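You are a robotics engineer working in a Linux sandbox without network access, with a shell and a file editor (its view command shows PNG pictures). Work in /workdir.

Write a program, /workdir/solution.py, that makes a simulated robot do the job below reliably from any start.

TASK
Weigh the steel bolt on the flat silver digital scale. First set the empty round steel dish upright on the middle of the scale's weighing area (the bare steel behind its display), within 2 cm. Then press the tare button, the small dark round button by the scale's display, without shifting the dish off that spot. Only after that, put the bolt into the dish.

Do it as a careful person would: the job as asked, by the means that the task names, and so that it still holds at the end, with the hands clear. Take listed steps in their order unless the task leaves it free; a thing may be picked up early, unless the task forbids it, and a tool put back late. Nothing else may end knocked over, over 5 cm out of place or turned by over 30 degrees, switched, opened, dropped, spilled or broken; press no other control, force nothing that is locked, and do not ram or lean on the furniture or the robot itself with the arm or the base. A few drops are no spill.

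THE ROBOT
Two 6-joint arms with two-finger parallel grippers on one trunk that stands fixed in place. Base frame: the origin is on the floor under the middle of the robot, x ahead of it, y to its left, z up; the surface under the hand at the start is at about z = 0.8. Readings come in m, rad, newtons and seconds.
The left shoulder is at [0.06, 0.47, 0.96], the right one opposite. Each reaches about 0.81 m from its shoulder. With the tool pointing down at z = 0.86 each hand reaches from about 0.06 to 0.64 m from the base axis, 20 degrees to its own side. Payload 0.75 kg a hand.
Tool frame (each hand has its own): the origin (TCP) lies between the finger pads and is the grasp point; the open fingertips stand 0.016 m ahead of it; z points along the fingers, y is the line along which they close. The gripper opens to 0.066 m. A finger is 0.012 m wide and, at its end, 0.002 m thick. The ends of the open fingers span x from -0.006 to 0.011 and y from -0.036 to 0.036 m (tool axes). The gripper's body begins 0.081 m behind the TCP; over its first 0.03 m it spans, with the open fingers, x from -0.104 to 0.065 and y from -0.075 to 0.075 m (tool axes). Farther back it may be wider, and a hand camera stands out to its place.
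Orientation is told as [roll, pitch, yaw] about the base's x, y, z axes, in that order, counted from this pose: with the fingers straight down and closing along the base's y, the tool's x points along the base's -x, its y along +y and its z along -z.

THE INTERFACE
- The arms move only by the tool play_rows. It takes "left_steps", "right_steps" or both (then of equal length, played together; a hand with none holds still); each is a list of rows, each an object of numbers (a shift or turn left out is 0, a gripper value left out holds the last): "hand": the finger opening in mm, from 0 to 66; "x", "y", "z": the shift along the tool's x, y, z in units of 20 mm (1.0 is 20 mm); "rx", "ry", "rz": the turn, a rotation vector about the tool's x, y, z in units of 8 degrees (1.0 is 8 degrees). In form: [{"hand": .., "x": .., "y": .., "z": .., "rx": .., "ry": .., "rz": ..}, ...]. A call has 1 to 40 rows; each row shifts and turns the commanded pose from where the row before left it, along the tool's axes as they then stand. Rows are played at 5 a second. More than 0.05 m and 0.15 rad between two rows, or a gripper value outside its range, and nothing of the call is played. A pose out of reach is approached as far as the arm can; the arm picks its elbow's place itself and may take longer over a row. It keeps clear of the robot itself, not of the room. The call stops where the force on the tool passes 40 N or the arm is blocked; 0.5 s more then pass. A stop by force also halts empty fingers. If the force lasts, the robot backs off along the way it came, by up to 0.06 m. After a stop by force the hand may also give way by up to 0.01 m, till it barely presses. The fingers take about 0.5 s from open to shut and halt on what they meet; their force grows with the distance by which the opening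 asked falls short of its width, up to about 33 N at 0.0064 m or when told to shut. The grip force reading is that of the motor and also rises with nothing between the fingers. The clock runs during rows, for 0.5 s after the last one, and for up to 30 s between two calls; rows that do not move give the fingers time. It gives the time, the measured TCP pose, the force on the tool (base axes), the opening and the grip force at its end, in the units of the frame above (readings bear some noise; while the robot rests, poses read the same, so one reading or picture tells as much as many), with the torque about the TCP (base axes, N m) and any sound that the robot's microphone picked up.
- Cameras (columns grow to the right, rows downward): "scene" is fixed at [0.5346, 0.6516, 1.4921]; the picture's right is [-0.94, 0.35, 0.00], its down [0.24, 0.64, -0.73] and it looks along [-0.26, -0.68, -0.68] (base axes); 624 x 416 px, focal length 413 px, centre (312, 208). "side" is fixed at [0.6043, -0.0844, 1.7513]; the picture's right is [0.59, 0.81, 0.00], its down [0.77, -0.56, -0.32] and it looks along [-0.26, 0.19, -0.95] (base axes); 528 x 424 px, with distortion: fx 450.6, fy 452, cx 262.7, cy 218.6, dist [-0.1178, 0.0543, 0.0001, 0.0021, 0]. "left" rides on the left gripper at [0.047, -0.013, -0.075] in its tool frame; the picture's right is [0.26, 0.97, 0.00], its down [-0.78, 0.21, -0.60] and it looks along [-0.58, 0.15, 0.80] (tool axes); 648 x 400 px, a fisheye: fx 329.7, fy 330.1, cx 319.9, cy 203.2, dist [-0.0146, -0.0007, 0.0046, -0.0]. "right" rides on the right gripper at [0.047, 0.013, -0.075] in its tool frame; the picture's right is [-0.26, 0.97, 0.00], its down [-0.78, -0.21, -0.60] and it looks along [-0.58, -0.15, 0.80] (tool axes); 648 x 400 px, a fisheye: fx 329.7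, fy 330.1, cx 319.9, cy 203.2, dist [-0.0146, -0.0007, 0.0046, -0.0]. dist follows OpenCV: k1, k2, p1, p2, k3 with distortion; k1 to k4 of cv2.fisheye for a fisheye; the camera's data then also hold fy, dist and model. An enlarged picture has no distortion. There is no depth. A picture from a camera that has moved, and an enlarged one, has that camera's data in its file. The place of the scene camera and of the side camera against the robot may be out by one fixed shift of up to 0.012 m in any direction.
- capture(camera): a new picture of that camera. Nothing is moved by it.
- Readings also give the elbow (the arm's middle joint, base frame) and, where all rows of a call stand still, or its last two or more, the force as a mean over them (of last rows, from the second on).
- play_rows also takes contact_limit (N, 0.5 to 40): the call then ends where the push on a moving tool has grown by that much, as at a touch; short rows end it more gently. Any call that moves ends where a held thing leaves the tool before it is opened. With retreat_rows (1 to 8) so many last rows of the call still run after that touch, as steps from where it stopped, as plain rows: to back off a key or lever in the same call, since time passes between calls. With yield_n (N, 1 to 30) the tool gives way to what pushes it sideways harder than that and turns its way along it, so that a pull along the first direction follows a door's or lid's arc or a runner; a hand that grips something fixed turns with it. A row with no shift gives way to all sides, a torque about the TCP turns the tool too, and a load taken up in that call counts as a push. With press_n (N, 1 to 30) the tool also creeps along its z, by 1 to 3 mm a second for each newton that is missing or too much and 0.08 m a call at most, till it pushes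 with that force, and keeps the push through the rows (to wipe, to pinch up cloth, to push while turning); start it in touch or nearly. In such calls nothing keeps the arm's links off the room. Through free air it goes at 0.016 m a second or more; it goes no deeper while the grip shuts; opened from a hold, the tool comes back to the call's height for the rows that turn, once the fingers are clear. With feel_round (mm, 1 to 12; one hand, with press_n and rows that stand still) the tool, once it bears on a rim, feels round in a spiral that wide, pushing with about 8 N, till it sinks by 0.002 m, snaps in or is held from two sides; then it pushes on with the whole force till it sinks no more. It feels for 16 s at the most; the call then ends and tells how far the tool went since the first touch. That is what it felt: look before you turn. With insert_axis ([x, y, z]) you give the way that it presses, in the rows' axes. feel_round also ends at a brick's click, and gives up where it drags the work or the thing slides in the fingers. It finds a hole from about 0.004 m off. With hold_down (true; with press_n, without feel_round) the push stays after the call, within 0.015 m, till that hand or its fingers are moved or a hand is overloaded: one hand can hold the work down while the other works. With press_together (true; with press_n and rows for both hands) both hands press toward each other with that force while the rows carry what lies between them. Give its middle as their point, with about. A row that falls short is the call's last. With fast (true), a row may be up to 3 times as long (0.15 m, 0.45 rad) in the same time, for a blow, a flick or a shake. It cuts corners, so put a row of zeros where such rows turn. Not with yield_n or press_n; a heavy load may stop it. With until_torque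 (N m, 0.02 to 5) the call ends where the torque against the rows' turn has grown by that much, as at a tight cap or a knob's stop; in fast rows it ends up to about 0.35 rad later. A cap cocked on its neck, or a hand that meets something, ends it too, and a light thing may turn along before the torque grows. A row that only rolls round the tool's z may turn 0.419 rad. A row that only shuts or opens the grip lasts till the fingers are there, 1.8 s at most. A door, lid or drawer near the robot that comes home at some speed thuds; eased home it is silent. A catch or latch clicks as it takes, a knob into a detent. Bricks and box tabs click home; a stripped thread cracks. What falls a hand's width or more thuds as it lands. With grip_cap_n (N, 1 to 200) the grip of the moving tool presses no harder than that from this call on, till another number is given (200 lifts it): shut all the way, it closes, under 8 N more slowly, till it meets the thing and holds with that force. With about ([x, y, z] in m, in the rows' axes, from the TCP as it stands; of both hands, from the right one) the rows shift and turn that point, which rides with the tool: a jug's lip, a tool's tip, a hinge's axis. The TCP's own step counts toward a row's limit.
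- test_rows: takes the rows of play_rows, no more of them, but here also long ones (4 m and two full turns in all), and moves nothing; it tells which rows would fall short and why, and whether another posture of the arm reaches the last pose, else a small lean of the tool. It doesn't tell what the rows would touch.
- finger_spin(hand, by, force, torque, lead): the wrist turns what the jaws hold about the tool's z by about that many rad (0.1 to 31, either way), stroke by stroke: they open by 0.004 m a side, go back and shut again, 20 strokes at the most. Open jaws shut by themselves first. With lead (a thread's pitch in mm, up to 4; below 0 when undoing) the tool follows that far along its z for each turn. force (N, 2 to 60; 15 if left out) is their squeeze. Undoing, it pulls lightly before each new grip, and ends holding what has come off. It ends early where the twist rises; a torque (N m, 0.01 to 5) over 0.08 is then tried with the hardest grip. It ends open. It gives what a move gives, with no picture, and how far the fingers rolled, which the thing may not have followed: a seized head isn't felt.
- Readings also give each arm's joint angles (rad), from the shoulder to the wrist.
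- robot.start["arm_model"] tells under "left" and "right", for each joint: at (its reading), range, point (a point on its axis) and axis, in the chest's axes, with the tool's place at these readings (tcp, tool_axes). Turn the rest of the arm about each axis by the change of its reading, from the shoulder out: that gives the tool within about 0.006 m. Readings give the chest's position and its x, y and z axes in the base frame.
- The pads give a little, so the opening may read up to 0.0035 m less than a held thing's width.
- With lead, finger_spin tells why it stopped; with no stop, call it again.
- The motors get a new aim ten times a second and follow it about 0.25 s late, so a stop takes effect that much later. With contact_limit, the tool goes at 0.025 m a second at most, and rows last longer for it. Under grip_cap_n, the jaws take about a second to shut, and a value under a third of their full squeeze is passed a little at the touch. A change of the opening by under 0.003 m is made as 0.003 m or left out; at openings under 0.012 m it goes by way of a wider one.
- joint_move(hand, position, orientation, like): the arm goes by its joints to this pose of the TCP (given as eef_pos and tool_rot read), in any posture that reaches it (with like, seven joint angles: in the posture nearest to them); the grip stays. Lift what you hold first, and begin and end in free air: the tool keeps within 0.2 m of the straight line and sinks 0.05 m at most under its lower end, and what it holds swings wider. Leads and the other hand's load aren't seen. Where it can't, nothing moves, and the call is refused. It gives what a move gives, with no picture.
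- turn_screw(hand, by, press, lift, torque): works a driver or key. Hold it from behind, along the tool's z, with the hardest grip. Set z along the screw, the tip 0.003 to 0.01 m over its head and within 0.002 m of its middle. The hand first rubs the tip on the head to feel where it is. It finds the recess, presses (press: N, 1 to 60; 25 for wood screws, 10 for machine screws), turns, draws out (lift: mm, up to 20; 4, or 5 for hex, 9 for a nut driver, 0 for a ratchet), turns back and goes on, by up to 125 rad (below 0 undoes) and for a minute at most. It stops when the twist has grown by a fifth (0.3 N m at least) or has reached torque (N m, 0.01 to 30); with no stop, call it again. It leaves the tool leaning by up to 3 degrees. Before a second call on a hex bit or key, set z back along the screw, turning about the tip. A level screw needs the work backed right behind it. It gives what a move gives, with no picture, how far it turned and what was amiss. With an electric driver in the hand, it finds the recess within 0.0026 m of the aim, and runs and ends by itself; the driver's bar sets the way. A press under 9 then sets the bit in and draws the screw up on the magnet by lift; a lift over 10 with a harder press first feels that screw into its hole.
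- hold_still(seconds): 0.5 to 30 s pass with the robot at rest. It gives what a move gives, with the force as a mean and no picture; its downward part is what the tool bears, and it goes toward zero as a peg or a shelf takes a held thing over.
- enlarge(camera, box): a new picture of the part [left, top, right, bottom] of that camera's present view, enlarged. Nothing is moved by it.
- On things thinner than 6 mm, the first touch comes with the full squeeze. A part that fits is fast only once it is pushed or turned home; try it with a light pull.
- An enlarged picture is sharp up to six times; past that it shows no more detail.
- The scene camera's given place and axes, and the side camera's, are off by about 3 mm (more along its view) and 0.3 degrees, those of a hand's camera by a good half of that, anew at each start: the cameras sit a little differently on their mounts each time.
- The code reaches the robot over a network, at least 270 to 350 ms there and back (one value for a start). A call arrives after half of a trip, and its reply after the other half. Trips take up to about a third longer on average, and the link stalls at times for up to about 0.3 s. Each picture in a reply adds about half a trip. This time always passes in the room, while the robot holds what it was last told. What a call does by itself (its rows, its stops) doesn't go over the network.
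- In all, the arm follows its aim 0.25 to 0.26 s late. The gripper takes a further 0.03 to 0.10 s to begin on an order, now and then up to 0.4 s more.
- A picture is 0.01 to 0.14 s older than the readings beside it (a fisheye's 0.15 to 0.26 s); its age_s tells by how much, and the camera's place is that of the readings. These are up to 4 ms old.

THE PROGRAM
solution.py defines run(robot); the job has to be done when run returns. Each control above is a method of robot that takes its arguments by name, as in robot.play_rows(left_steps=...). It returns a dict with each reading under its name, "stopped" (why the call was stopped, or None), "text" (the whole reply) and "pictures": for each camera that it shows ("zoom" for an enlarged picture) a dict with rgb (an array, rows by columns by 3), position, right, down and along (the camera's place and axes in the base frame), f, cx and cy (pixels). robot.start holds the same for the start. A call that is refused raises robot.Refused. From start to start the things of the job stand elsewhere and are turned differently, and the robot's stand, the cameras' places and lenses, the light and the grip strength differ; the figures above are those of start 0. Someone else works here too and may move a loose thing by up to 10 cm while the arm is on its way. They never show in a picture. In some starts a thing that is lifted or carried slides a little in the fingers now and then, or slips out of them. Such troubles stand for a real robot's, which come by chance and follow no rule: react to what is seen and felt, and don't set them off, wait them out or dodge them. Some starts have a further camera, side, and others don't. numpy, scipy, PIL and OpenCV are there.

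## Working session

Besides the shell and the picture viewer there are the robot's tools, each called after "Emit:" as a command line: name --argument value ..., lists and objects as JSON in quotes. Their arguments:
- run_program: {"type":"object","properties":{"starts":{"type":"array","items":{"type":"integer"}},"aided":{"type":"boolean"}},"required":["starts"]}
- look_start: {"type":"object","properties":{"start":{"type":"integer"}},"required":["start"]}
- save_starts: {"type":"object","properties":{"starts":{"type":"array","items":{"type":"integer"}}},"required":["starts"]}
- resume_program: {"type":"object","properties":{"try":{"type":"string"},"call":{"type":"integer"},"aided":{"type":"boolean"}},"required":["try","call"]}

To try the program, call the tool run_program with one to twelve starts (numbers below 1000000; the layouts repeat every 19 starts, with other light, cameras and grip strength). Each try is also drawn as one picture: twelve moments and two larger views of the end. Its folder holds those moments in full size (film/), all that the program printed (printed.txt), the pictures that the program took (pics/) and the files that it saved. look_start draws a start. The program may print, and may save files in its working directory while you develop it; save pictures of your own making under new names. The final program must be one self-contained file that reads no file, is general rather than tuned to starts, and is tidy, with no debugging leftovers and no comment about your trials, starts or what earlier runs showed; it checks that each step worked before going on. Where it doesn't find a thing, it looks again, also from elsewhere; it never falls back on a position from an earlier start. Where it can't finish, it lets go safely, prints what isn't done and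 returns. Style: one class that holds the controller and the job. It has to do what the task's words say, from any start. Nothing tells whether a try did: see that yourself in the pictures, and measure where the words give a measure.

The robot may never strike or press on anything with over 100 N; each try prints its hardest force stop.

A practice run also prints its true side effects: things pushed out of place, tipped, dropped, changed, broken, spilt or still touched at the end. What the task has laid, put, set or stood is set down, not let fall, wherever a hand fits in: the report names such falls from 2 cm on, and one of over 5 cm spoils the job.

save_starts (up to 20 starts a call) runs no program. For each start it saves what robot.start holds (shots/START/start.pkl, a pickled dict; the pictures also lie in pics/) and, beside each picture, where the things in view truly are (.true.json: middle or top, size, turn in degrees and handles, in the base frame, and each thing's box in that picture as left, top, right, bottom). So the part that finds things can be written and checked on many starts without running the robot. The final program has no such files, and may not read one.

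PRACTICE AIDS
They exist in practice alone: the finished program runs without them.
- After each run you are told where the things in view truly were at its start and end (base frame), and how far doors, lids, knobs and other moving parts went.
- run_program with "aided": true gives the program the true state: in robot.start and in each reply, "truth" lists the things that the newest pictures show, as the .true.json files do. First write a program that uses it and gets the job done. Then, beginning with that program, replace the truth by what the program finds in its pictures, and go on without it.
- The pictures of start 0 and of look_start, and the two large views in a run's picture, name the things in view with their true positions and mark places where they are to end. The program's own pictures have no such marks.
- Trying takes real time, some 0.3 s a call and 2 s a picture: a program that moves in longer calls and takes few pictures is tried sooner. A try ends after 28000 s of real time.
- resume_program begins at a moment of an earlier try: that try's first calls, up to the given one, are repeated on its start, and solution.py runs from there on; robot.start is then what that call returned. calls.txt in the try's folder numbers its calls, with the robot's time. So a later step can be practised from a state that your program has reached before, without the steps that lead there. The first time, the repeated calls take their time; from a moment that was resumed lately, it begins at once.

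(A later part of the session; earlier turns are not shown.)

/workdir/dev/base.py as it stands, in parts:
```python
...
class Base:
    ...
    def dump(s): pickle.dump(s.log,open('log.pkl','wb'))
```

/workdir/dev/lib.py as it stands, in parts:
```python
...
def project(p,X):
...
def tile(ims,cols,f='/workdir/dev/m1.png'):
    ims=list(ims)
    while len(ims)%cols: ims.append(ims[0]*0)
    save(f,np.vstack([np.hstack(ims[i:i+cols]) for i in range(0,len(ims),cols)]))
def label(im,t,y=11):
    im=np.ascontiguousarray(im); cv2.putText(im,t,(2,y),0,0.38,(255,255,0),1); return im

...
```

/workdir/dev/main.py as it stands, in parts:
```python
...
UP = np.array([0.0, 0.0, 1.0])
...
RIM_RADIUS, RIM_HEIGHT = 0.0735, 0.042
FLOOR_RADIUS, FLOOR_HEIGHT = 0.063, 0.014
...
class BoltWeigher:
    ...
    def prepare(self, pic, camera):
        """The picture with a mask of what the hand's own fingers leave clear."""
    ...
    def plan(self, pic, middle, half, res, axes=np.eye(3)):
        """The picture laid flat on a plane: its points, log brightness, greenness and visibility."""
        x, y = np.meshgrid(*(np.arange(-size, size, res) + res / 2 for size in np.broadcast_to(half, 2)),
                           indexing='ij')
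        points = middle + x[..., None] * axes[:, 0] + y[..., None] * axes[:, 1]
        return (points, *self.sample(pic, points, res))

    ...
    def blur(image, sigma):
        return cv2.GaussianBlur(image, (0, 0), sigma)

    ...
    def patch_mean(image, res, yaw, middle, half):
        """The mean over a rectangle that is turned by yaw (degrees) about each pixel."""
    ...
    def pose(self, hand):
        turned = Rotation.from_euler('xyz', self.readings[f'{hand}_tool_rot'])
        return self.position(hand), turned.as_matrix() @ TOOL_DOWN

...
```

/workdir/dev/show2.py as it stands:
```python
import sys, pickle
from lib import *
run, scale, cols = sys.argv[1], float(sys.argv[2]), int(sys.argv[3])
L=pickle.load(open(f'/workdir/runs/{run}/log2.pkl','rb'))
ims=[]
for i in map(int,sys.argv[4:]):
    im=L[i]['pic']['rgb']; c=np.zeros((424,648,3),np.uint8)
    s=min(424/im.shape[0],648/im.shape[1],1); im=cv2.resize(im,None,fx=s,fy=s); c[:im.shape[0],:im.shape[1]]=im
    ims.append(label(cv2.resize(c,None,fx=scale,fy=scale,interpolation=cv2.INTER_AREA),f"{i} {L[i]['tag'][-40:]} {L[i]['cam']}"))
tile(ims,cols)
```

View /workdir/runs/014_start73/film.png

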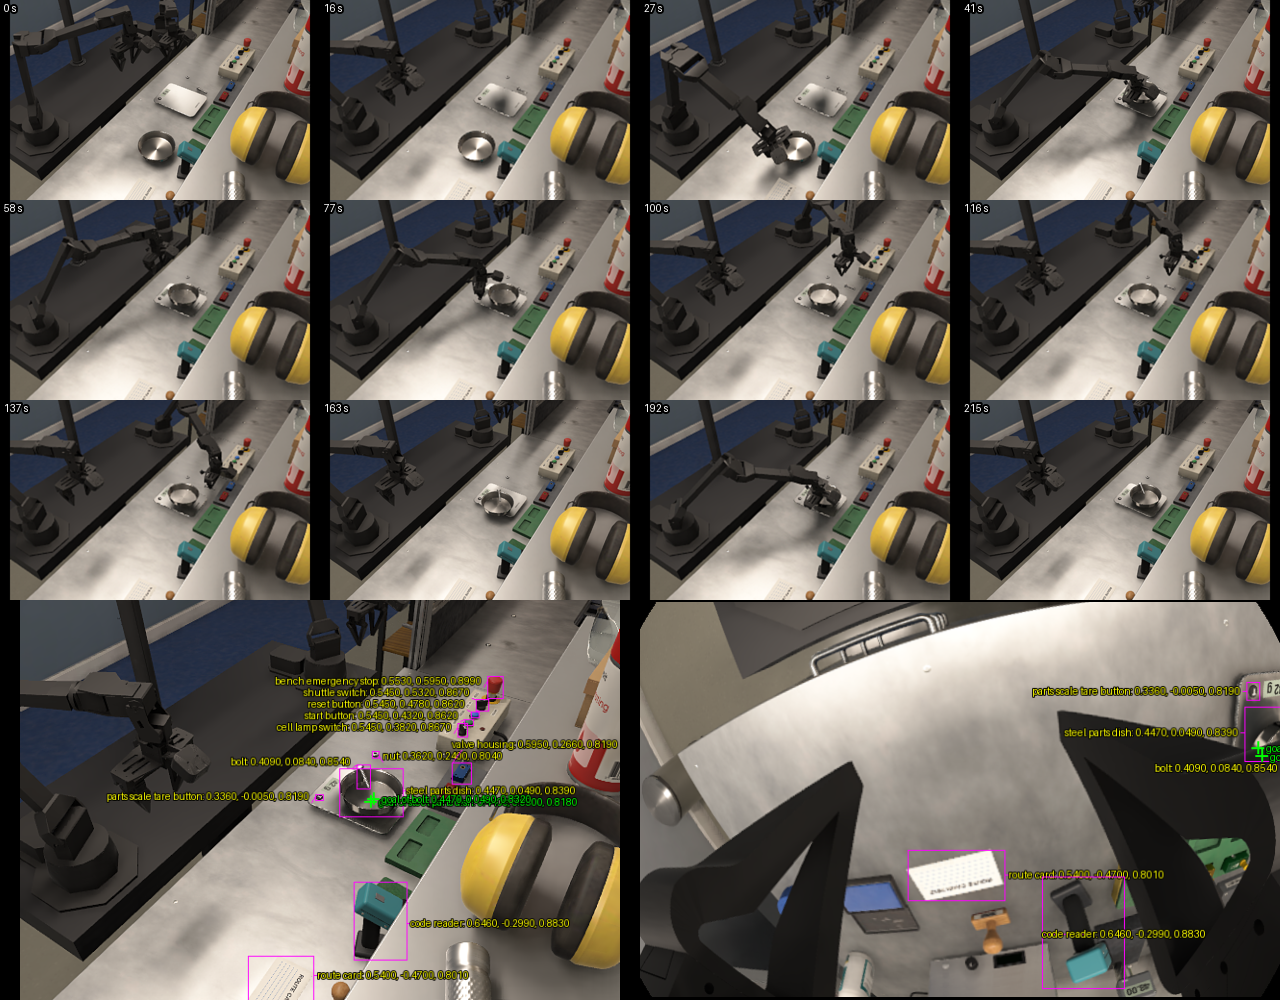

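```bash
cd /workdir/dev; python3 show2.py 014_start73 1 2 25 27 28 32
```

```text
(no output)
```

View /workdir/dev/m1.png

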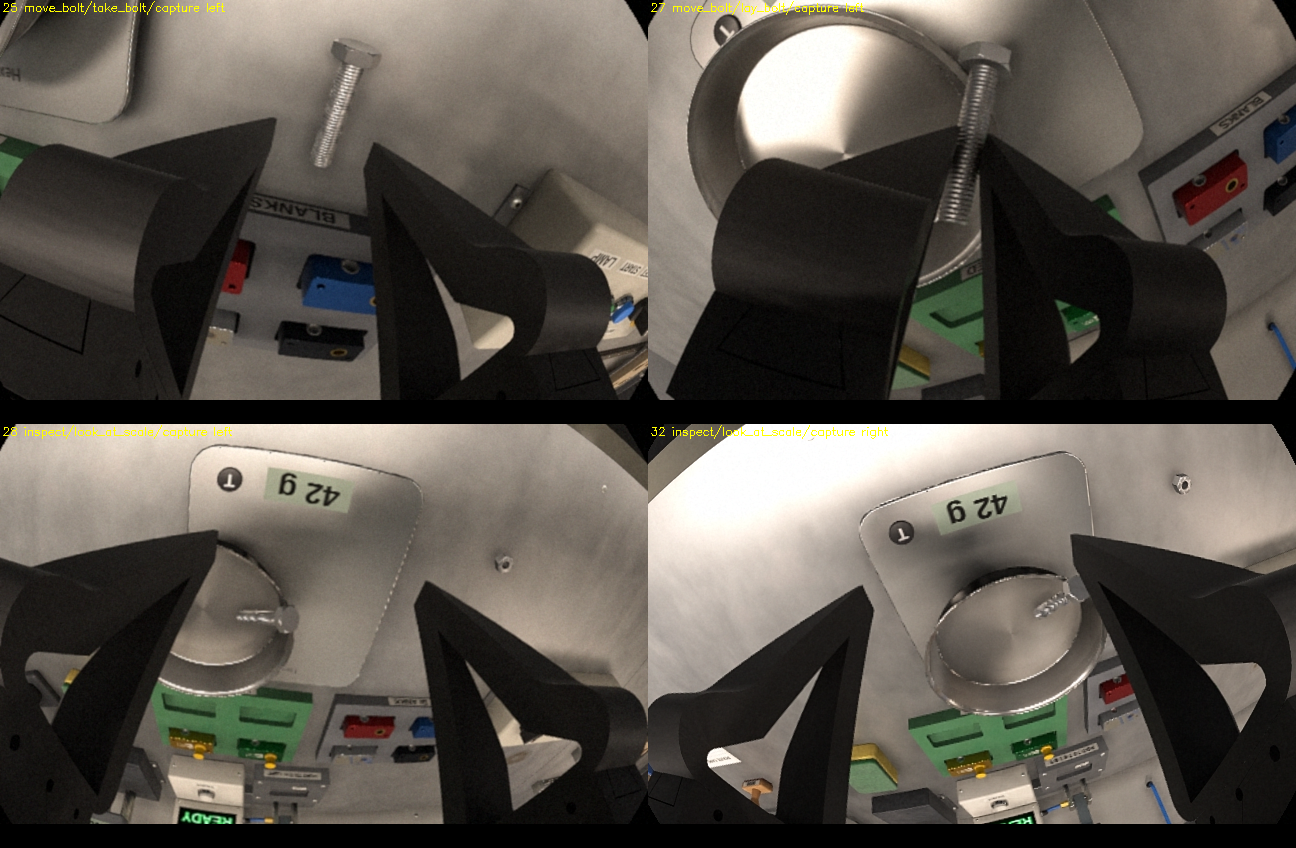

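```bash
cd /workdir/dev; cat > held.py <<'E'
import sys,glob,pickle
from lib import *
ims=[]
for d in sorted(glob.glob('/workdir/runs/009*')+glob.glob('/workdir/runs/01[0134]*')):
    L=pickle.load(open(d+'/log2.pkl','rb'))
    for e in L:
        if e['tag'].endswith('lay_bolt/capture'):
            im=e['pic']['rgb'][0:300,200:450].copy()
            ims.append(label(cv2.resize(im,None,fx=0.8,fy=0.8,interpolation=cv2.INTER_AREA),d[-11:]+e['cam'][0])); break
tile(ims,7)
E
python3 held.py
```

```text
(no output)
```

View /workdir/dev/m1.png

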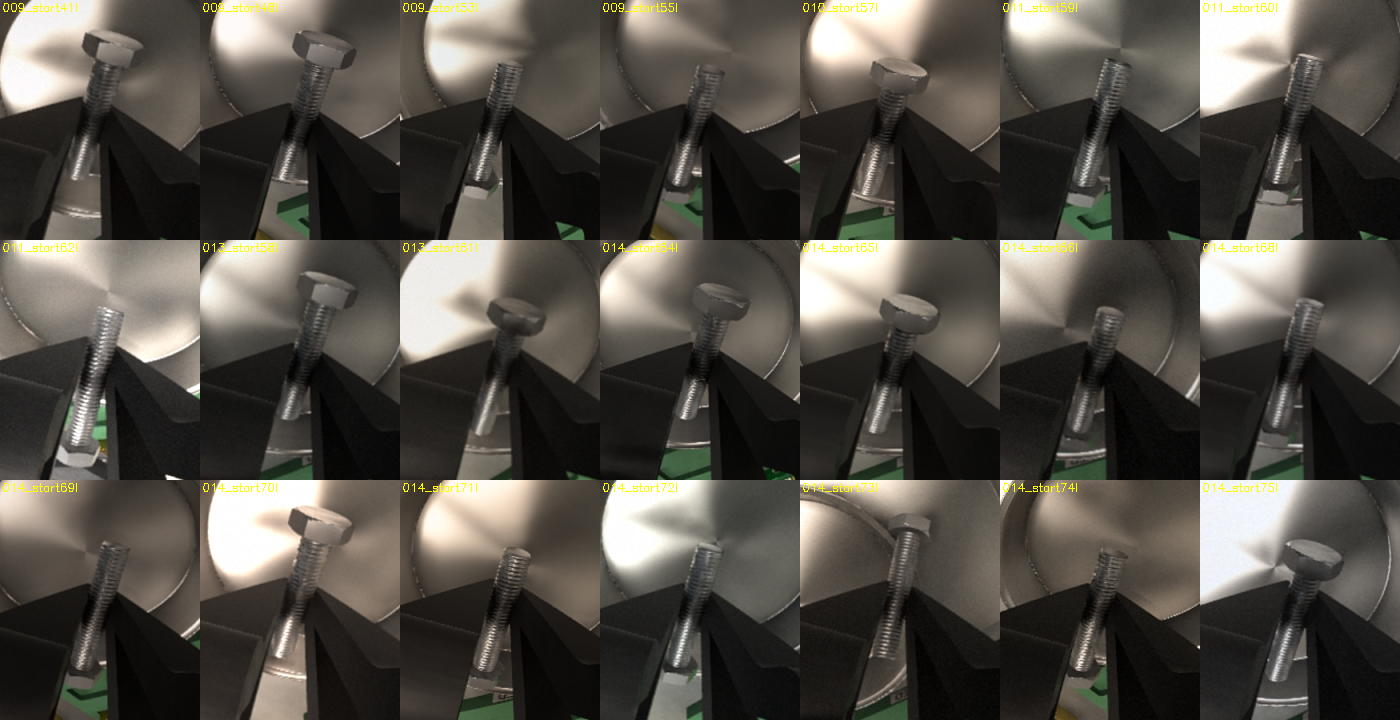

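```bash
cd /workdir/dev; cat > held2.py <<'E'
import sys,glob,pickle
from lib import *
ims=[]
for d in sorted(glob.glob('/workdir/runs/009*')+glob.glob('/workdir/runs/01[0134]*')):
    L=pickle.load(open(d+'/log2.pkl','rb'))
    for e in L:
        if e['tag']=='move_dish/capture':
            p=e['pic']; tcp=np.array(e['now']['right_eef_pos']); c=tcp+[0,0.07,-0.02]
            u=project(p,c); r=p['f']*0.13/np.linalg.norm(c-p['position']); s=100/r
            im=cv2.warpAffine(p['rgb'],np.array([[s,0,100-s*u[0]],[0,s,100-s*u[1]]]),(200,200),flags=cv2.INTER_CUBIC)
            ims.append(label(im,d[-11:])); break
tile(ims,7)
E
python3 held2.py; grep -A1 "move_dish/capture" ../runs/014*/trace.txt ../runs/009*/trace.txt | grep see_dish | cut -c1-120; sed -n 22,50p ../runs/014_start74/trace.txt | cut -c1-170
```

```text
../runs/014_start64/trace.txt-    see_dish -> None score=0.57 
../runs/014_start65/trace.txt-    see_dish -> [425.   94.7 845.9] score=1.21 
../runs/014_start66/trace.txt-    see_dish -> [471.9 117.1 841.9] score=1.26 
../runs/014_start67/trace.txt-    see_dish -> None score=0.57 
../runs/014_start67/trace.txt-    see_dish -> None score=0.58 
../runs/014_start69/trace.txt-    see_dish -> None score=0.73 
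../runs/014_start70/trace.txt-    see_dish -> [303.2  86.1 846.3] score=1.09 
../runs/014_start71/trace.txt-    see_dish -> [407.6  97.  843.2] score=1.31 
../runs/014_start72/trace.txt-    see_dish -> [329.9 -22.6 845.9] score=0.99 
../runs/014_start73/trace.txt-    see_dish -> None score=0.47 
../runs/014_start74/trace.txt-    see_dish -> [487.9  29.3 844.5] score=0.97 
../runs/014_start75/trace.txt-    see_dish -> None score=0.86 
../runs/009_start41/trace.txt-    see_dish -> [322.7  33.5 844.6] score=0.74 
../runs/009_start41/trace.txt-    see_dish -> None score=0.66 
../runs/009_start41/trace.txt-    see_dish -> None score=0.56 
../runs/009_start48/trace.txt-    see_dish -> [406.3 -22.7 842. ] score=1.25 
../runs/009_start53/trace.txt-    see_dish -> [306.9 -19.  844.1] score=1.14 
../runs/009_start55/trace.txt-    see_dish -> [482.3  34.3 841. ] score=1.11 
12 t=24 move_dish/take_dish/feel/feel r p=[ 391.4 -262.   865.3] F=[0.5, 1.1, 6.3] op=0.0451  lag=[0.6 1.7 5.8]
13 t=26 move_dish/take_dish/feel/feel r p=[ 392.6 -261.3  860. ] F=[2.1, 2.4, 6.2] op=0.0451  lag=[0.4 2.8 6.6]
14 t=27 move_dish/take_dish/feel/feel r p=[ 393.8 -261.   852.4] F=[-1.2, -0.6, 6.1] op=0.0451  lag=[-0.4  1.9  4.5]
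15 t=29 move_dish/take_dish/feel/feel r p=[ 393.9 -260.9  845.8] F=[-7.3, -4.3, 4.5] op=0.0451  lag=[-2.2  0.8  3.5]
16 t=30 move_dish/take_dish/feel/feel r p=[ 394.7 -260.4  839.5] F=[-11.2, -5.2, 3.2] op=0.0451  lag=[-3.3  0.   2.7]
17 t=32 move_dish/take_dish/feel/feel r p=[ 396.8 -259.2  833.9] F=[-11.4, -5.0, 3.4] op=0.0451  lag=[-3.1 -0.   2.7]
18 t=33 move_dish/take_dish/feel/feel r p=[ 398.1 -258.3  830.9] F=[-10.8, -5.3, 4.8] op=0.0451  lag=[-2.7  0.3  2.4]
19 t=35 move_dish/take_dish/grip/set_opening r p=[ 401.1 -256.9  832.9] F=[-4.9, -3.2, 5.6] op=0.0025 
20 t=37 move_dish/lift r p=[ 395.2 -261.4  879.7] F=[-1.0, -1.2, -14.4] op=0.0025  lag=[ -5.6  -2.8 -14.2]
21 t=41 move_dish r p=[484.5 -36.2 877.4] F=[-16.6, -16.2, -2.2] op=0.0025  lag=[-1.2 -4.6 -2.5]
22 PIC[5] move_dish/capture scene 
    see_dish -> [487.9  29.3 844.5] score=0.97 
    feel goal [479.6 -12.1 838.9]
23 t=44 move_dish/feel/feel r p=[484.8 -18.  869.5] F=[-16.9, -22.3, 5.9] op=0.0022  lag=[ 5.2 -5.9 10.6]
24 t=45 move_dish/feel/feel r p=[484.4 -15.2 869.2] F=[0.7, -8.2, 9.5] op=0.0022  lag=[ 9.8 -8.1 12.8]
25 t=46 move_dish/feel/feel r p=[479.6 -13.  869.5] F=[-16.1, -20.2, -1.4] op=0.0022  lag=[ 5.  -5.9  3.3]
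26 t=49 move_dish/release/set_opening r p=[479.5 -12.7 869.6] F=[10.9, 11.2, 1.8] op=0.0364 
27 t=52 move_dish/release r p=[458.8 -34.8 929. ] F=[13.8, 13.8, -0.8] op=0.0364  lag=[ -1.    0.9 -15.9]
28 t=54 inspect/view r p=[352.7  20.1 972.2] F=[-13.3, -24.6, -7.4] op=0.0661  lag=[-0.3 -2.6  3.5]
29 PIC[6] inspect/look_at_scale/capture right 
    see_scale -> ([470.   46.9 815.4], rot[ 2.1 -2.1  1.2]) score=1.25 
    look_at_scale ->  ([468.7  38.4 818. ], rot[-0.  -0.  -0.1]) skew rot[-1.5  0.6 -0.7]
    see_dish -> [471.1  51.6 818. ] score=0.87 
    count_digits -> 3 
    inspect -> None centred=False tared=False loaded=False presses=[]
30 t=59 move_dish/find_dish/overviews/park r p=[ 242.1 -380.9 1059.7] F=[8.8, 7.0, 5.5] op=0.0661  lag=[ 2.1 -0.9 -0.3]
31 PIC[7] move_dish/find_dish/overviews/capture scene 
    see_dish -> [462.   84.1 800. ] score=1.14 
32 t=64 move_dish/take_dish/view r p=[361.2  59.  982.6] F=[-12.5, -25.3, -7.5] op=0.0661  lag=[ 0.2 -2.4  2.2]
```

View /workdir/dev/m1.png

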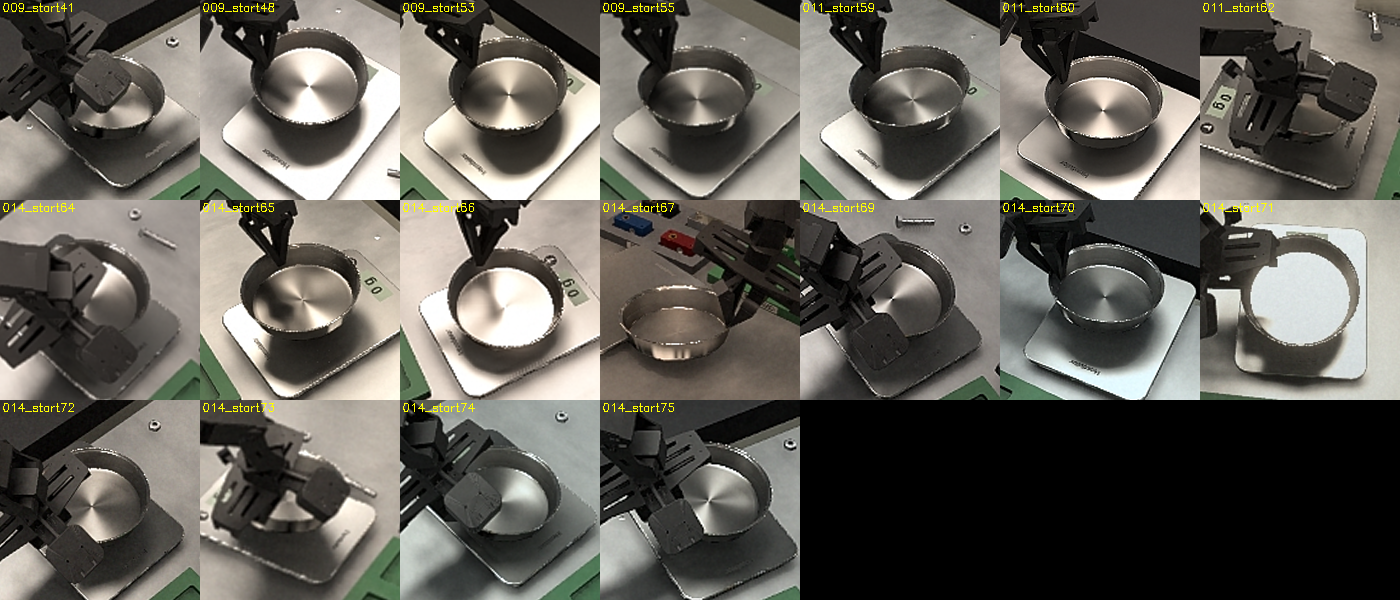

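```bash
cd /workdir/dev; cat > held3.py <<'E'
import sys,glob,pickle
from lib import *
from main import *
from scipy.optimize import differential_evolution
W=BoltWeigher.__new__(BoltWeigher)
ims=[]
for d in ['009_start41','014_start67','014_start74','014_start65','014_start66','014_start70']:
    L=pickle.load(open('/workdir/runs/'+d+'/log2.pkl','rb'))
    e=[e for e in L if e['tag']=='move_dish/capture'][0]
    p=e['pic']; tcp=np.array(e['now']['right_eef_pos']); c=tcp+[0,0.07,-0.02]
    g=np.log(p['rgb'].astype(np.float32)+15).mean(-1); g=cv2.GaussianBlur(g,(0,0),0.7); gy,gx=np.gradient(g)
    pw=cv2.GaussianBlur(gx*gx+gy*gy,(0,0),1)+0.012**2
    F=(cv2.GaussianBlur(gx*gx-gy*gy,(0,0),1)+2j*cv2.GaussianBlur(gx*gy,(0,0),1))/pw
    a=np.linspace(0,2*np.pi,90,endpoint=False); U=np.stack([np.cos(a),np.sin(a),0*a],1)
    def rings(v):
        R=Rotation.from_rotvec([v[3],v[4],0]).as_matrix()
        return [v[:3]+(r*U+h*UP)@R.T for r,h in((RIM_RADIUS,RIM_HEIGHT),(FLOOR_RADIUS,FLOOR_HEIGHT),(0.06,0))]
    from scipy.ndimage import map_coordinates
    def cost(v):
        s=0; rr=rings(v)
        for X,w in zip(rr[:2],(1,.7)):
            u=project(p,X)-0.5; t=np.roll(u,-1,0)-np.roll(u,1,0); n=(t[:,1]-1j*t[:,0]); n/=abs(n)
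            f=map_coordinates(F.real,u.T[::-1],order=1)+1j*map_coordinates(F.imag,u.T[::-1],order=1)
            s+=w*(f/n**2).real.mean()
        dist=np.linalg.norm(rr[0]-tcp,axis=1).min()
        return -s+10*max(0,dist-0.022)
    r=differential_evolution(cost,[(c[0]-.07,c[0]+.05),(c[1]-.05,c[1]+.04),(.80,.86),(-.6,.6),(-.6,.6)],seed=0,popsize=30,maxiter=120,tol=1e-4)
    rr=rings(r.x); print(d,'tcp',np.round(tcp*1e3),'dish',np.round(r.x[:3]*1e3),'tilt',np.round(np.degrees(r.x[3:])),'score',round(-r.fun,2),'low',round(rr[2][:,2].min()*1e3))
    u=project(p,c); rad=p['f']*0.15/np.linalg.norm(c-p['position']); s=220/rad; M=np.array([[s,0,220-s*u[0]],[0,s,220-s*u[1]]])
    im=cv2.warpAffine(p['rgb'],M,(440,440),flags=cv2.INTER_CUBIC)
    for X in rr[:2]:
        for q in (project(p,X)-0.5)@M[:,:2].T+M[:,2]: cv2.circle(im,tuple(int(x) for x in q),1,(255,0,0),-1)
    ims.append(label(im,d))
tile(ims,3)
E
python3 held3.py
```

```text
009_start41 tcp [316. -37. 881.] dish [326.  32. 843.] tilt [-1. -2.] score 0.86 low 840
014_start67 tcp [437. -89. 879.] dish [398. -16. 814.] tilt [-5.  1.] score 0.96 low 808
014_start74 tcp [484. -36. 877.] dish [495.  21. 848.] tilt [ 5. 30.] score 1.1 low 818
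014_start65 tcp [427.  21. 879.] dish [423.  89. 842.] tilt [-2.  0.] score 1.27 low 840
014_start66 tcp [472.  32. 874.] dish [462.  91. 803.] tilt [-6. -4.] score 1.46 low 796
014_start70 tcp [310.  12. 879.] dish [284.  82. 817.] tilt [-26.  34.] score 1.08 low 776
```

View /workdir/dev/m1.png

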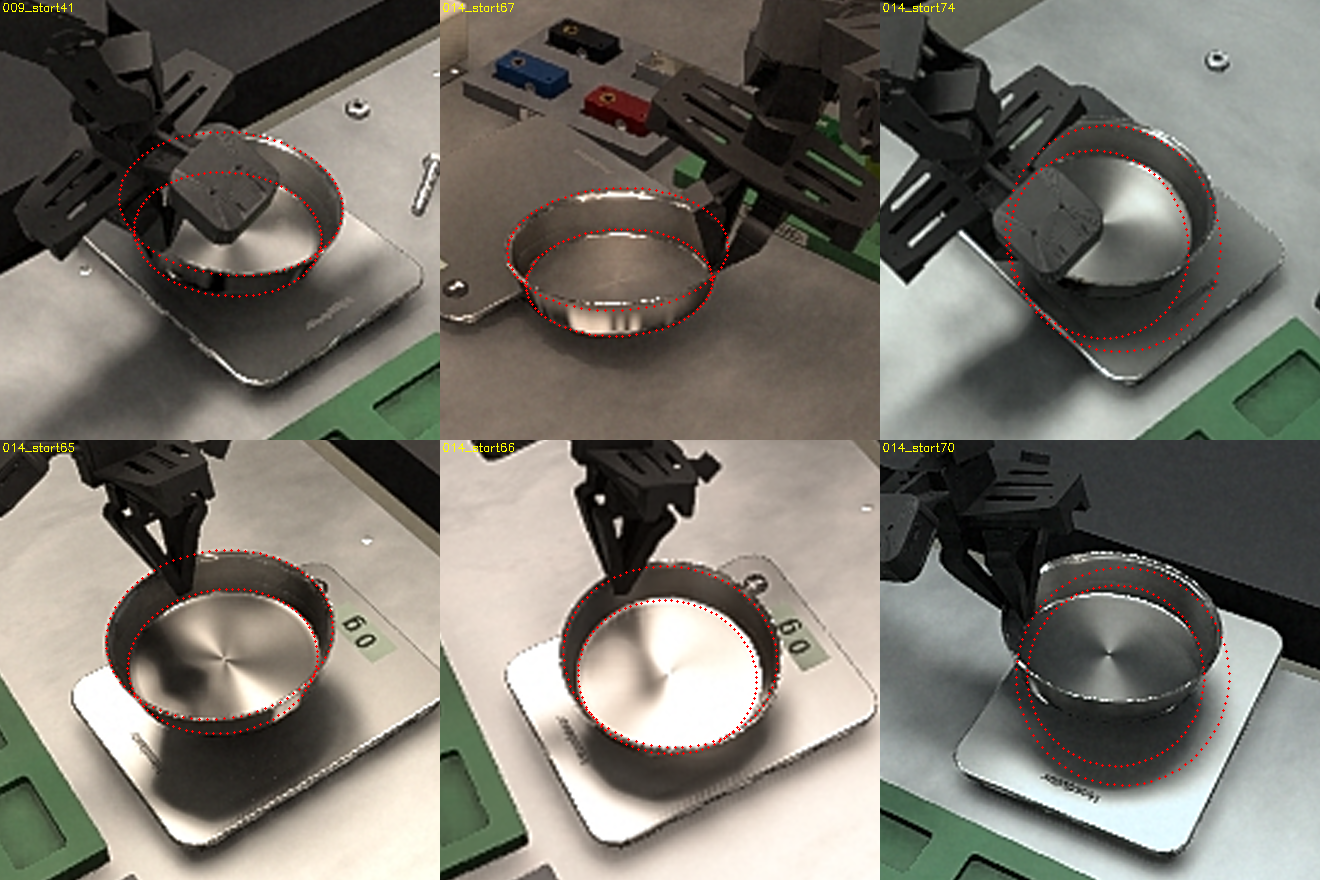

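```bash
cd /workdir/dev; grep -n -B1 "see_thread -> (" ../runs/014_start67/trace.txt | cut -c1-150 | head -70; grep -h "see_thread -> None" ../runs/0{07,08,09,10,11,13,14}*/trace.txt | sed 's/.*score=//' | sort -n | tail -30 | tr '\n' ' '; echo;  grep -h "see_thread -> (" ../runs/0{07,08,09,10,11,13}*/trace.txt ../runs/014_start{64,65,66,68,69,7}*/trace.txt | sed 's/.*score=//' | sort -n | head -30 | tr '\n' ' '
```

```text
354-227 PIC[100] move_bolt/find_bolt/see_bolt/see_thread/enlarge/enlarge right 
355:    see_thread -> ([ 519.8 -476.2  808.5], 0) score=0.45 
--
358-230 PIC[102] move_bolt/take_bolt/see_thread/enlarge/enlarge right 
359:    see_thread -> ([ 521.9 -468.1  808.5], 176) score=0.45 
--
362-233 PIC[104] move_bolt/take_bolt/see_thread/enlarge/enlarge right 
363:    see_thread -> ([ 521.  -468.   808.5], 172) score=0.46 
--
607-380 PIC[196] move_bolt/find_bolt/see_bolt/see_thread/enlarge/enlarge right 
608:    see_thread -> ([ 519.1 -479.9  808.5], 0) score=0.43 
--
611-383 PIC[198] move_bolt/take_bolt/see_thread/enlarge/enlarge right 
612:    see_thread -> ([ 518.2 -473.8  808.5], 172) score=0.45 
--
615-386 PIC[200] move_bolt/take_bolt/see_thread/enlarge/enlarge right 
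616:    see_thread -> ([ 517.3 -473.7  808.5], 172) score=0.45 
--
1534-922 PIC[557] move_bolt/find_bolt/see_bolt/see_thread/enlarge/enlarge right 
1535:    see_thread -> ([ 511.1 -489.4  808.5], 168) score=0.42 
--
1538-925 PIC[559] move_bolt/take_bolt/see_thread/enlarge/enlarge right 
1539:    see_thread -> ([ 517.2 -472.3  808.5], 168) score=0.45 
--
1542-928 PIC[561] move_bolt/take_bolt/see_thread/enlarge/enlarge right 
1543:    see_thread -> ([ 515.3 -476.2  808.5], 168) score=0.46 
--
1791-1076 PIC[656] move_bolt/find_bolt/see_bolt/see_thread/enlarge/enlarge right 
1792:    see_thread -> ([ 518.  -496.9  808.5], 172) score=0.43 
--
1795-1079 PIC[658] move_bolt/take_bolt/see_thread/enlarge/enlarge right 
1796:    see_thread -> ([ 517.1 -473.8  808.5], 168) score=0.45 
--
1799-1082 PIC[660] move_bolt/take_bolt/see_thread/enlarge/enlarge right 
1800:    see_thread -> ([ 514.2 -474.7  808.5], 168) score=0.46 
--
2062-1235 PIC[759] move_bolt/find_bolt/see_bolt/see_thread/enlarge/enlarge right 
2063:    see_thread -> ([ 509.1 -486.9  808.5], 168) score=0.43 
--
2066-1238 PIC[761] move_bolt/take_bolt/see_thread/enlarge/enlarge right 
2067:    see_thread -> ([ 513.2 -470.8  808.5], 168) score=0.45 
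--
2070-1241 PIC[763] move_bolt/take_bolt/see_thread/enlarge/enlarge right 
2071:    see_thread -> ([ 511.3 -474.7  808.5], 164) score=0.45 
--
2104-1261 PIC[771] move_bolt/find_bolt/see_bolt/see_thread/enlarge/enlarge right 
2105:    see_thread -> ([ 505.1 -486.9  808.5], 164) score=0.42 
--
2108-1264 PIC[773] move_bolt/take_bolt/see_thread/enlarge/enlarge right 
2109:    see_thread -> ([ 510.2 -474.8  808.5], 164) score=0.45 
--
2112-1267 PIC[775] move_bolt/take_bolt/see_thread/enlarge/enlarge right 
2113:    see_thread -> ([ 509.3 -475.7  808.5], 164) score=0.46 
0.33  0.33  0.33  0.33  0.33  0.33  0.33  0.33  0.34  0.34  0.35  0.35  0.36  0.36  0.36  0.36  0.36  0.37  0.37  0.37  0.38  0.38  0.39  0.40  0.40  0.40  0.40  0.41  0.41  0.42  
0.42  0.42  0.45  0.46  0.47  0.47  0.47  0.48  0.49  0.50  0.50  0.51  0.51  0.51  0.52  0.52  0.53  0.53  0.53  0.54  0.54  0.54  0.54  0.55  0.55  0.55  0.55  0.56  0.56  0.57  
```

```bash
cd /workdir/dev; cat > zoomset.py <<'E'
import glob,pickle,re
from lib import *
from main import *
W=BoltWeigher.__new__(BoltWeigher)
out=[]
for d in sorted(glob.glob('/workdir/runs/00[789]*')+glob.glob('/workdir/runs/01[01234]*')):
    try: L=pickle.load(open(d+'/log2.pkl','rb')); T=open(d+'/trace.txt').read().split('\n')
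    except Exception as e: print(d,e); continue
    res={int(re.search(r'PIC\[(\d+)\]',l).group(1)):T[i+1] for i,l in enumerate(T) if 'PIC[' in l and 'enlarge' in l}
    for i,e in enumerate(L):
        if not e['zoom']: continue
        W.readings=e['now']; W.pose=lambda h:BoltWeigher.pose(W,h)
        z=W.prepare(e['pic'],e['cam'])
        zz=0.8405 if 'inspect' in e['tag'] else 0.8085
        c=np.array(z['along'])+np.array(z['right'])*(z['rgb'].shape[1]/2-z['cx'])/z['f']+np.array(z['down'])*(z['rgb'].shape[0]/2-z['cy'])/z['f']
        spot=np.array(z['position'])+c*(zz-z['position'][2])/c[2]
        pts,light,green,seen=W.plan(z,spot,0.05,0.0002)
        out.append(dict(run=d[-11:],i=i,tag=e['tag'],light=light.astype(np.float16),seen=seen,res=res.get(i,''),spot=spot))
pickle.dump(out,open('zoomset.pkl','wb')); print(len(out))
E
python3 zoomset.py; cat > zs2.py <<'E'
import pickle
from lib import *
Z=pickle.load(open('zoomset.pkl','rb'))
sc=lambda z:float(z['res'].split('score=')[1])
Z=[z for z in Z if 'score=' in z['res']]
A=sorted([z for z in Z if 0.33<sc(z)<0.51],key=sc)
A=[z for k,z in enumerate(A) if z['run']!='014_start67' or k%4==0]
print(len(A))
ims=[]
for z in A[:48]:
    l=np.exp(z['light'].astype(np.float32))-15; im=np.repeat(np.clip(l,0,255).astype(np.uint8)[...,None],3,2)
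    ims.append(label(cv2.resize(im[50:-50,50:-50],(230,230),interpolation=cv2.INTER_AREA),f"{z['run'][1:3]}_{z['run'][-2:]} {z['i']} {sc(z)}"))
tile(ims,8)
E
python3 zs2.py
```

```text
814
25
```

View /workdir/dev/m1.png

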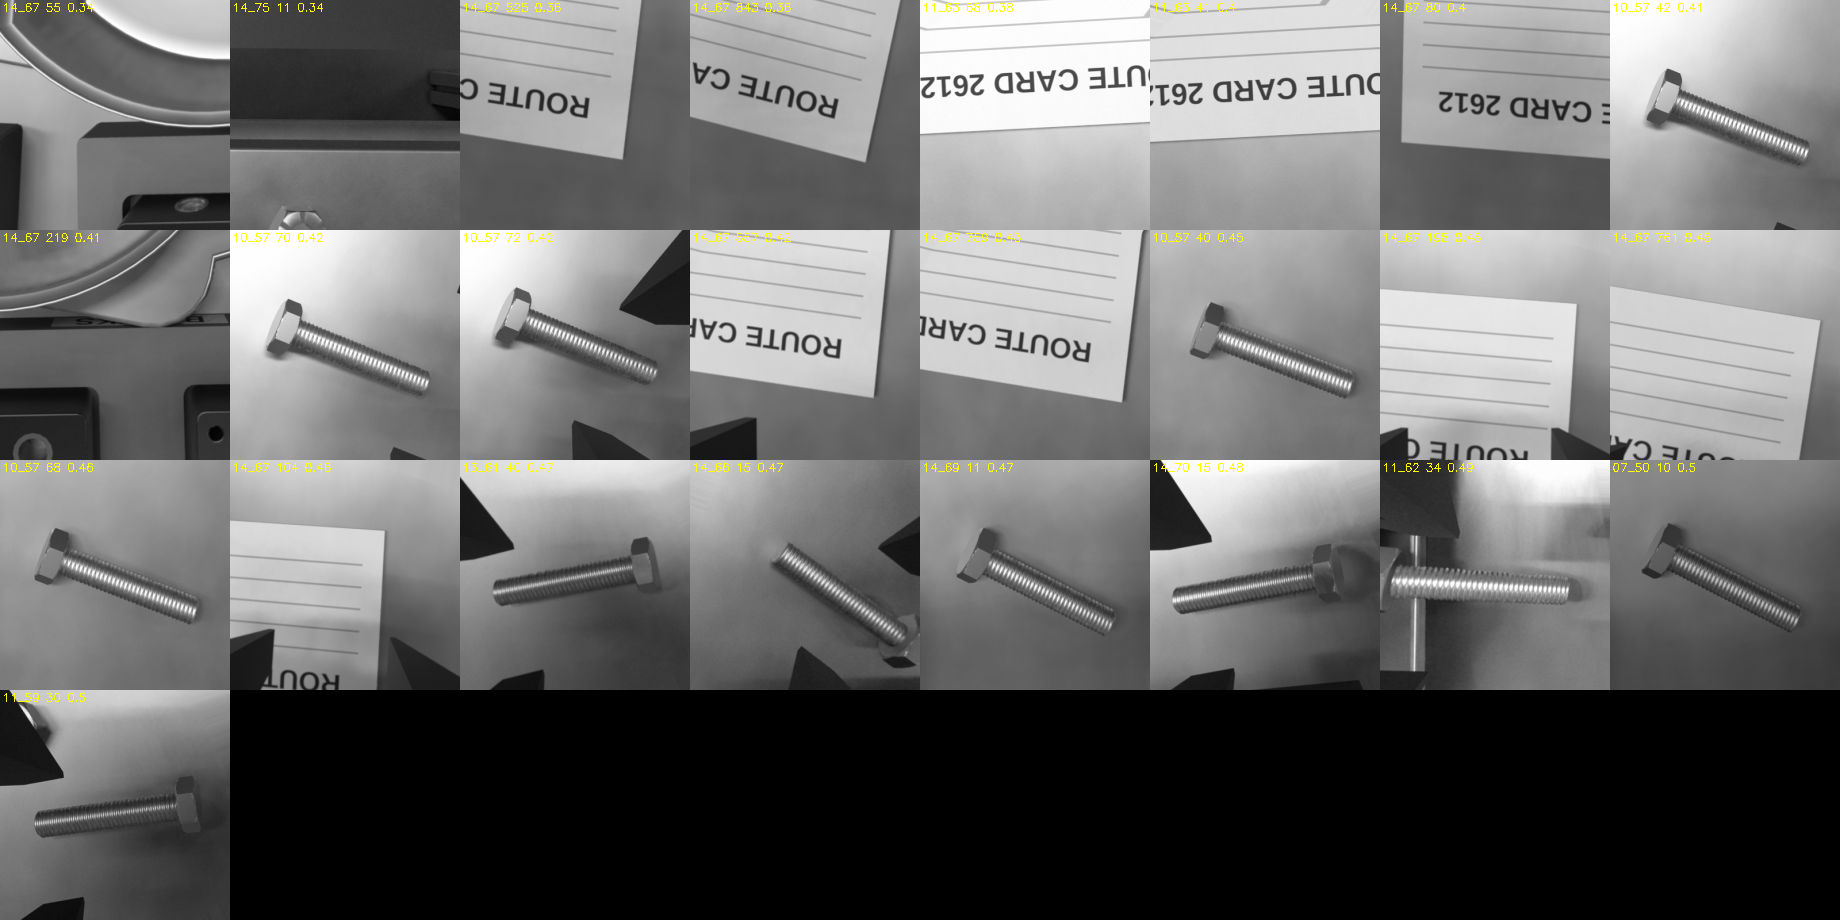

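```bash
cd /workdir/dev; cat > zs3.py <<'E'
import pickle
from lib import *
from main import *
from multiprocessing import Pool
W=BoltWeigher.__new__(BoltWeigher)
Z=[z for z in pickle.load(open('zoomset.pkl','rb')) if 'score=' in z['res']]
sc=lambda z:float(z['res'].split('score=')[1])
def f(z):
    cv2.setNumThreads(1)
    light=z['light'].astype(np.float32); seen=z['seen']; res,shrink=0.0002,5
    gx, gy = np.gradient(light - W.blur(light, 1.5))
    coarse = sum(slope ** 2 for slope in np.gradient(W.blur(light, 3)))
    power = W.blur(gx * gx + gy * gy + 0.3 * coarse, 4) + 0.008 ** 2
    ribs = ((W.blur(gx * gx - gy * gy, 4) + 2j * W.blur(gx * gy, 4)) / power * seen)[::shrink,::shrink]
    S=[[],[],[]]
    for yaw in range(0,180,4):
        a=(ribs*np.exp(-2j*np.radians(yaw))).real.copy()
        core=W.patch_mean(a,res*shrink,yaw,(0,0),(0.025,0.0045))
        fl=[W.patch_mean(a,res*shrink,yaw,(0,y),(0.025,0.003)).clip(0) for y in(-0.011,0.011)]
        S[0].append(core); S[1].append(core-(fl[0]+fl[1])/2); S[2].append(core-np.maximum(*fl))
    return [(np.max(s),*np.unravel_index(np.argmax(s),np.shape(s))) for s in S]
if __name__=='__main__':
    with Pool(4) as p: R=p.map(f,Z)
    pickle.dump(R,open('zs3.pkl','wb'))
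    true=[(sc(z)>0.42 and z['run']!='014_start67') or (z['run'],z['i'])==('010_start57',42) for z in Z]
    R=np.array(R); true=np.array(true)
    for k in range(3):
        print(k,'true low',np.sort(R[true,k,0])[:12].round(2),'false high',np.sort(R[~true,k,0])[-12:].round(2))
        print('  shift',np.abs(R[true,k,1:]-R[true,0,1:]).max(0), np.abs(R[true,k,1:]-R[true,0,1:]).mean(0))
    o=[i for i in np.argsort(-R[:,2,0]) if not true[i]][:32]
    ims=[]
    for i in o:
        z=Z[i]; l=np.exp(z['light'].astype(np.float32))-15; im=np.repeat(np.clip(l,0,255).astype(np.uint8)[...,None],3,2)
        ims.append(label(cv2.resize(im,(200,200),interpolation=cv2.INTER_AREA),f"{z['run'][1:3]}_{z['run'][-2:]} {z['i']} {R[i,2,0]:.2f}"))
    tile(ims,8)
E
nproc; time python3 zs3.py
```

```text
2
0 true low [0.42 0.45 0.46 0.46 0.46 0.47 0.47 0.49 0.5  0.5  0.5  0.51] false high [0.44 0.44 0.44 0.45 0.45 0.45 0.45 0.45 0.45 0.45 0.45 0.45]
  shift [0. 0. 0.] [0. 0. 0.]
1 true low [0.41 0.45 0.45 0.46 0.46 0.47 0.47 0.47 0.48 0.49 0.49 0.5 ] false high [0.29 0.29 0.29 0.29 0.29 0.31 0.31 0.32 0.33 0.35 0.42 0.42]
  shift [ 1.  9. 11.] [0.10194175 0.73300971 0.65533981]
2 true low [0.41 0.45 0.45 0.46 0.46 0.46 0.47 0.47 0.48 0.48 0.49 0.5 ] false high [0.28 0.28 0.28 0.29 0.29 0.29 0.29 0.29 0.29 0.35 0.42 0.42]
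  shift [ 1. 12. 12.] [0.16019417 1.49029126 1.25728155]
real	1m10.718s
user	2m12.034s
sys	0m5.615s
```

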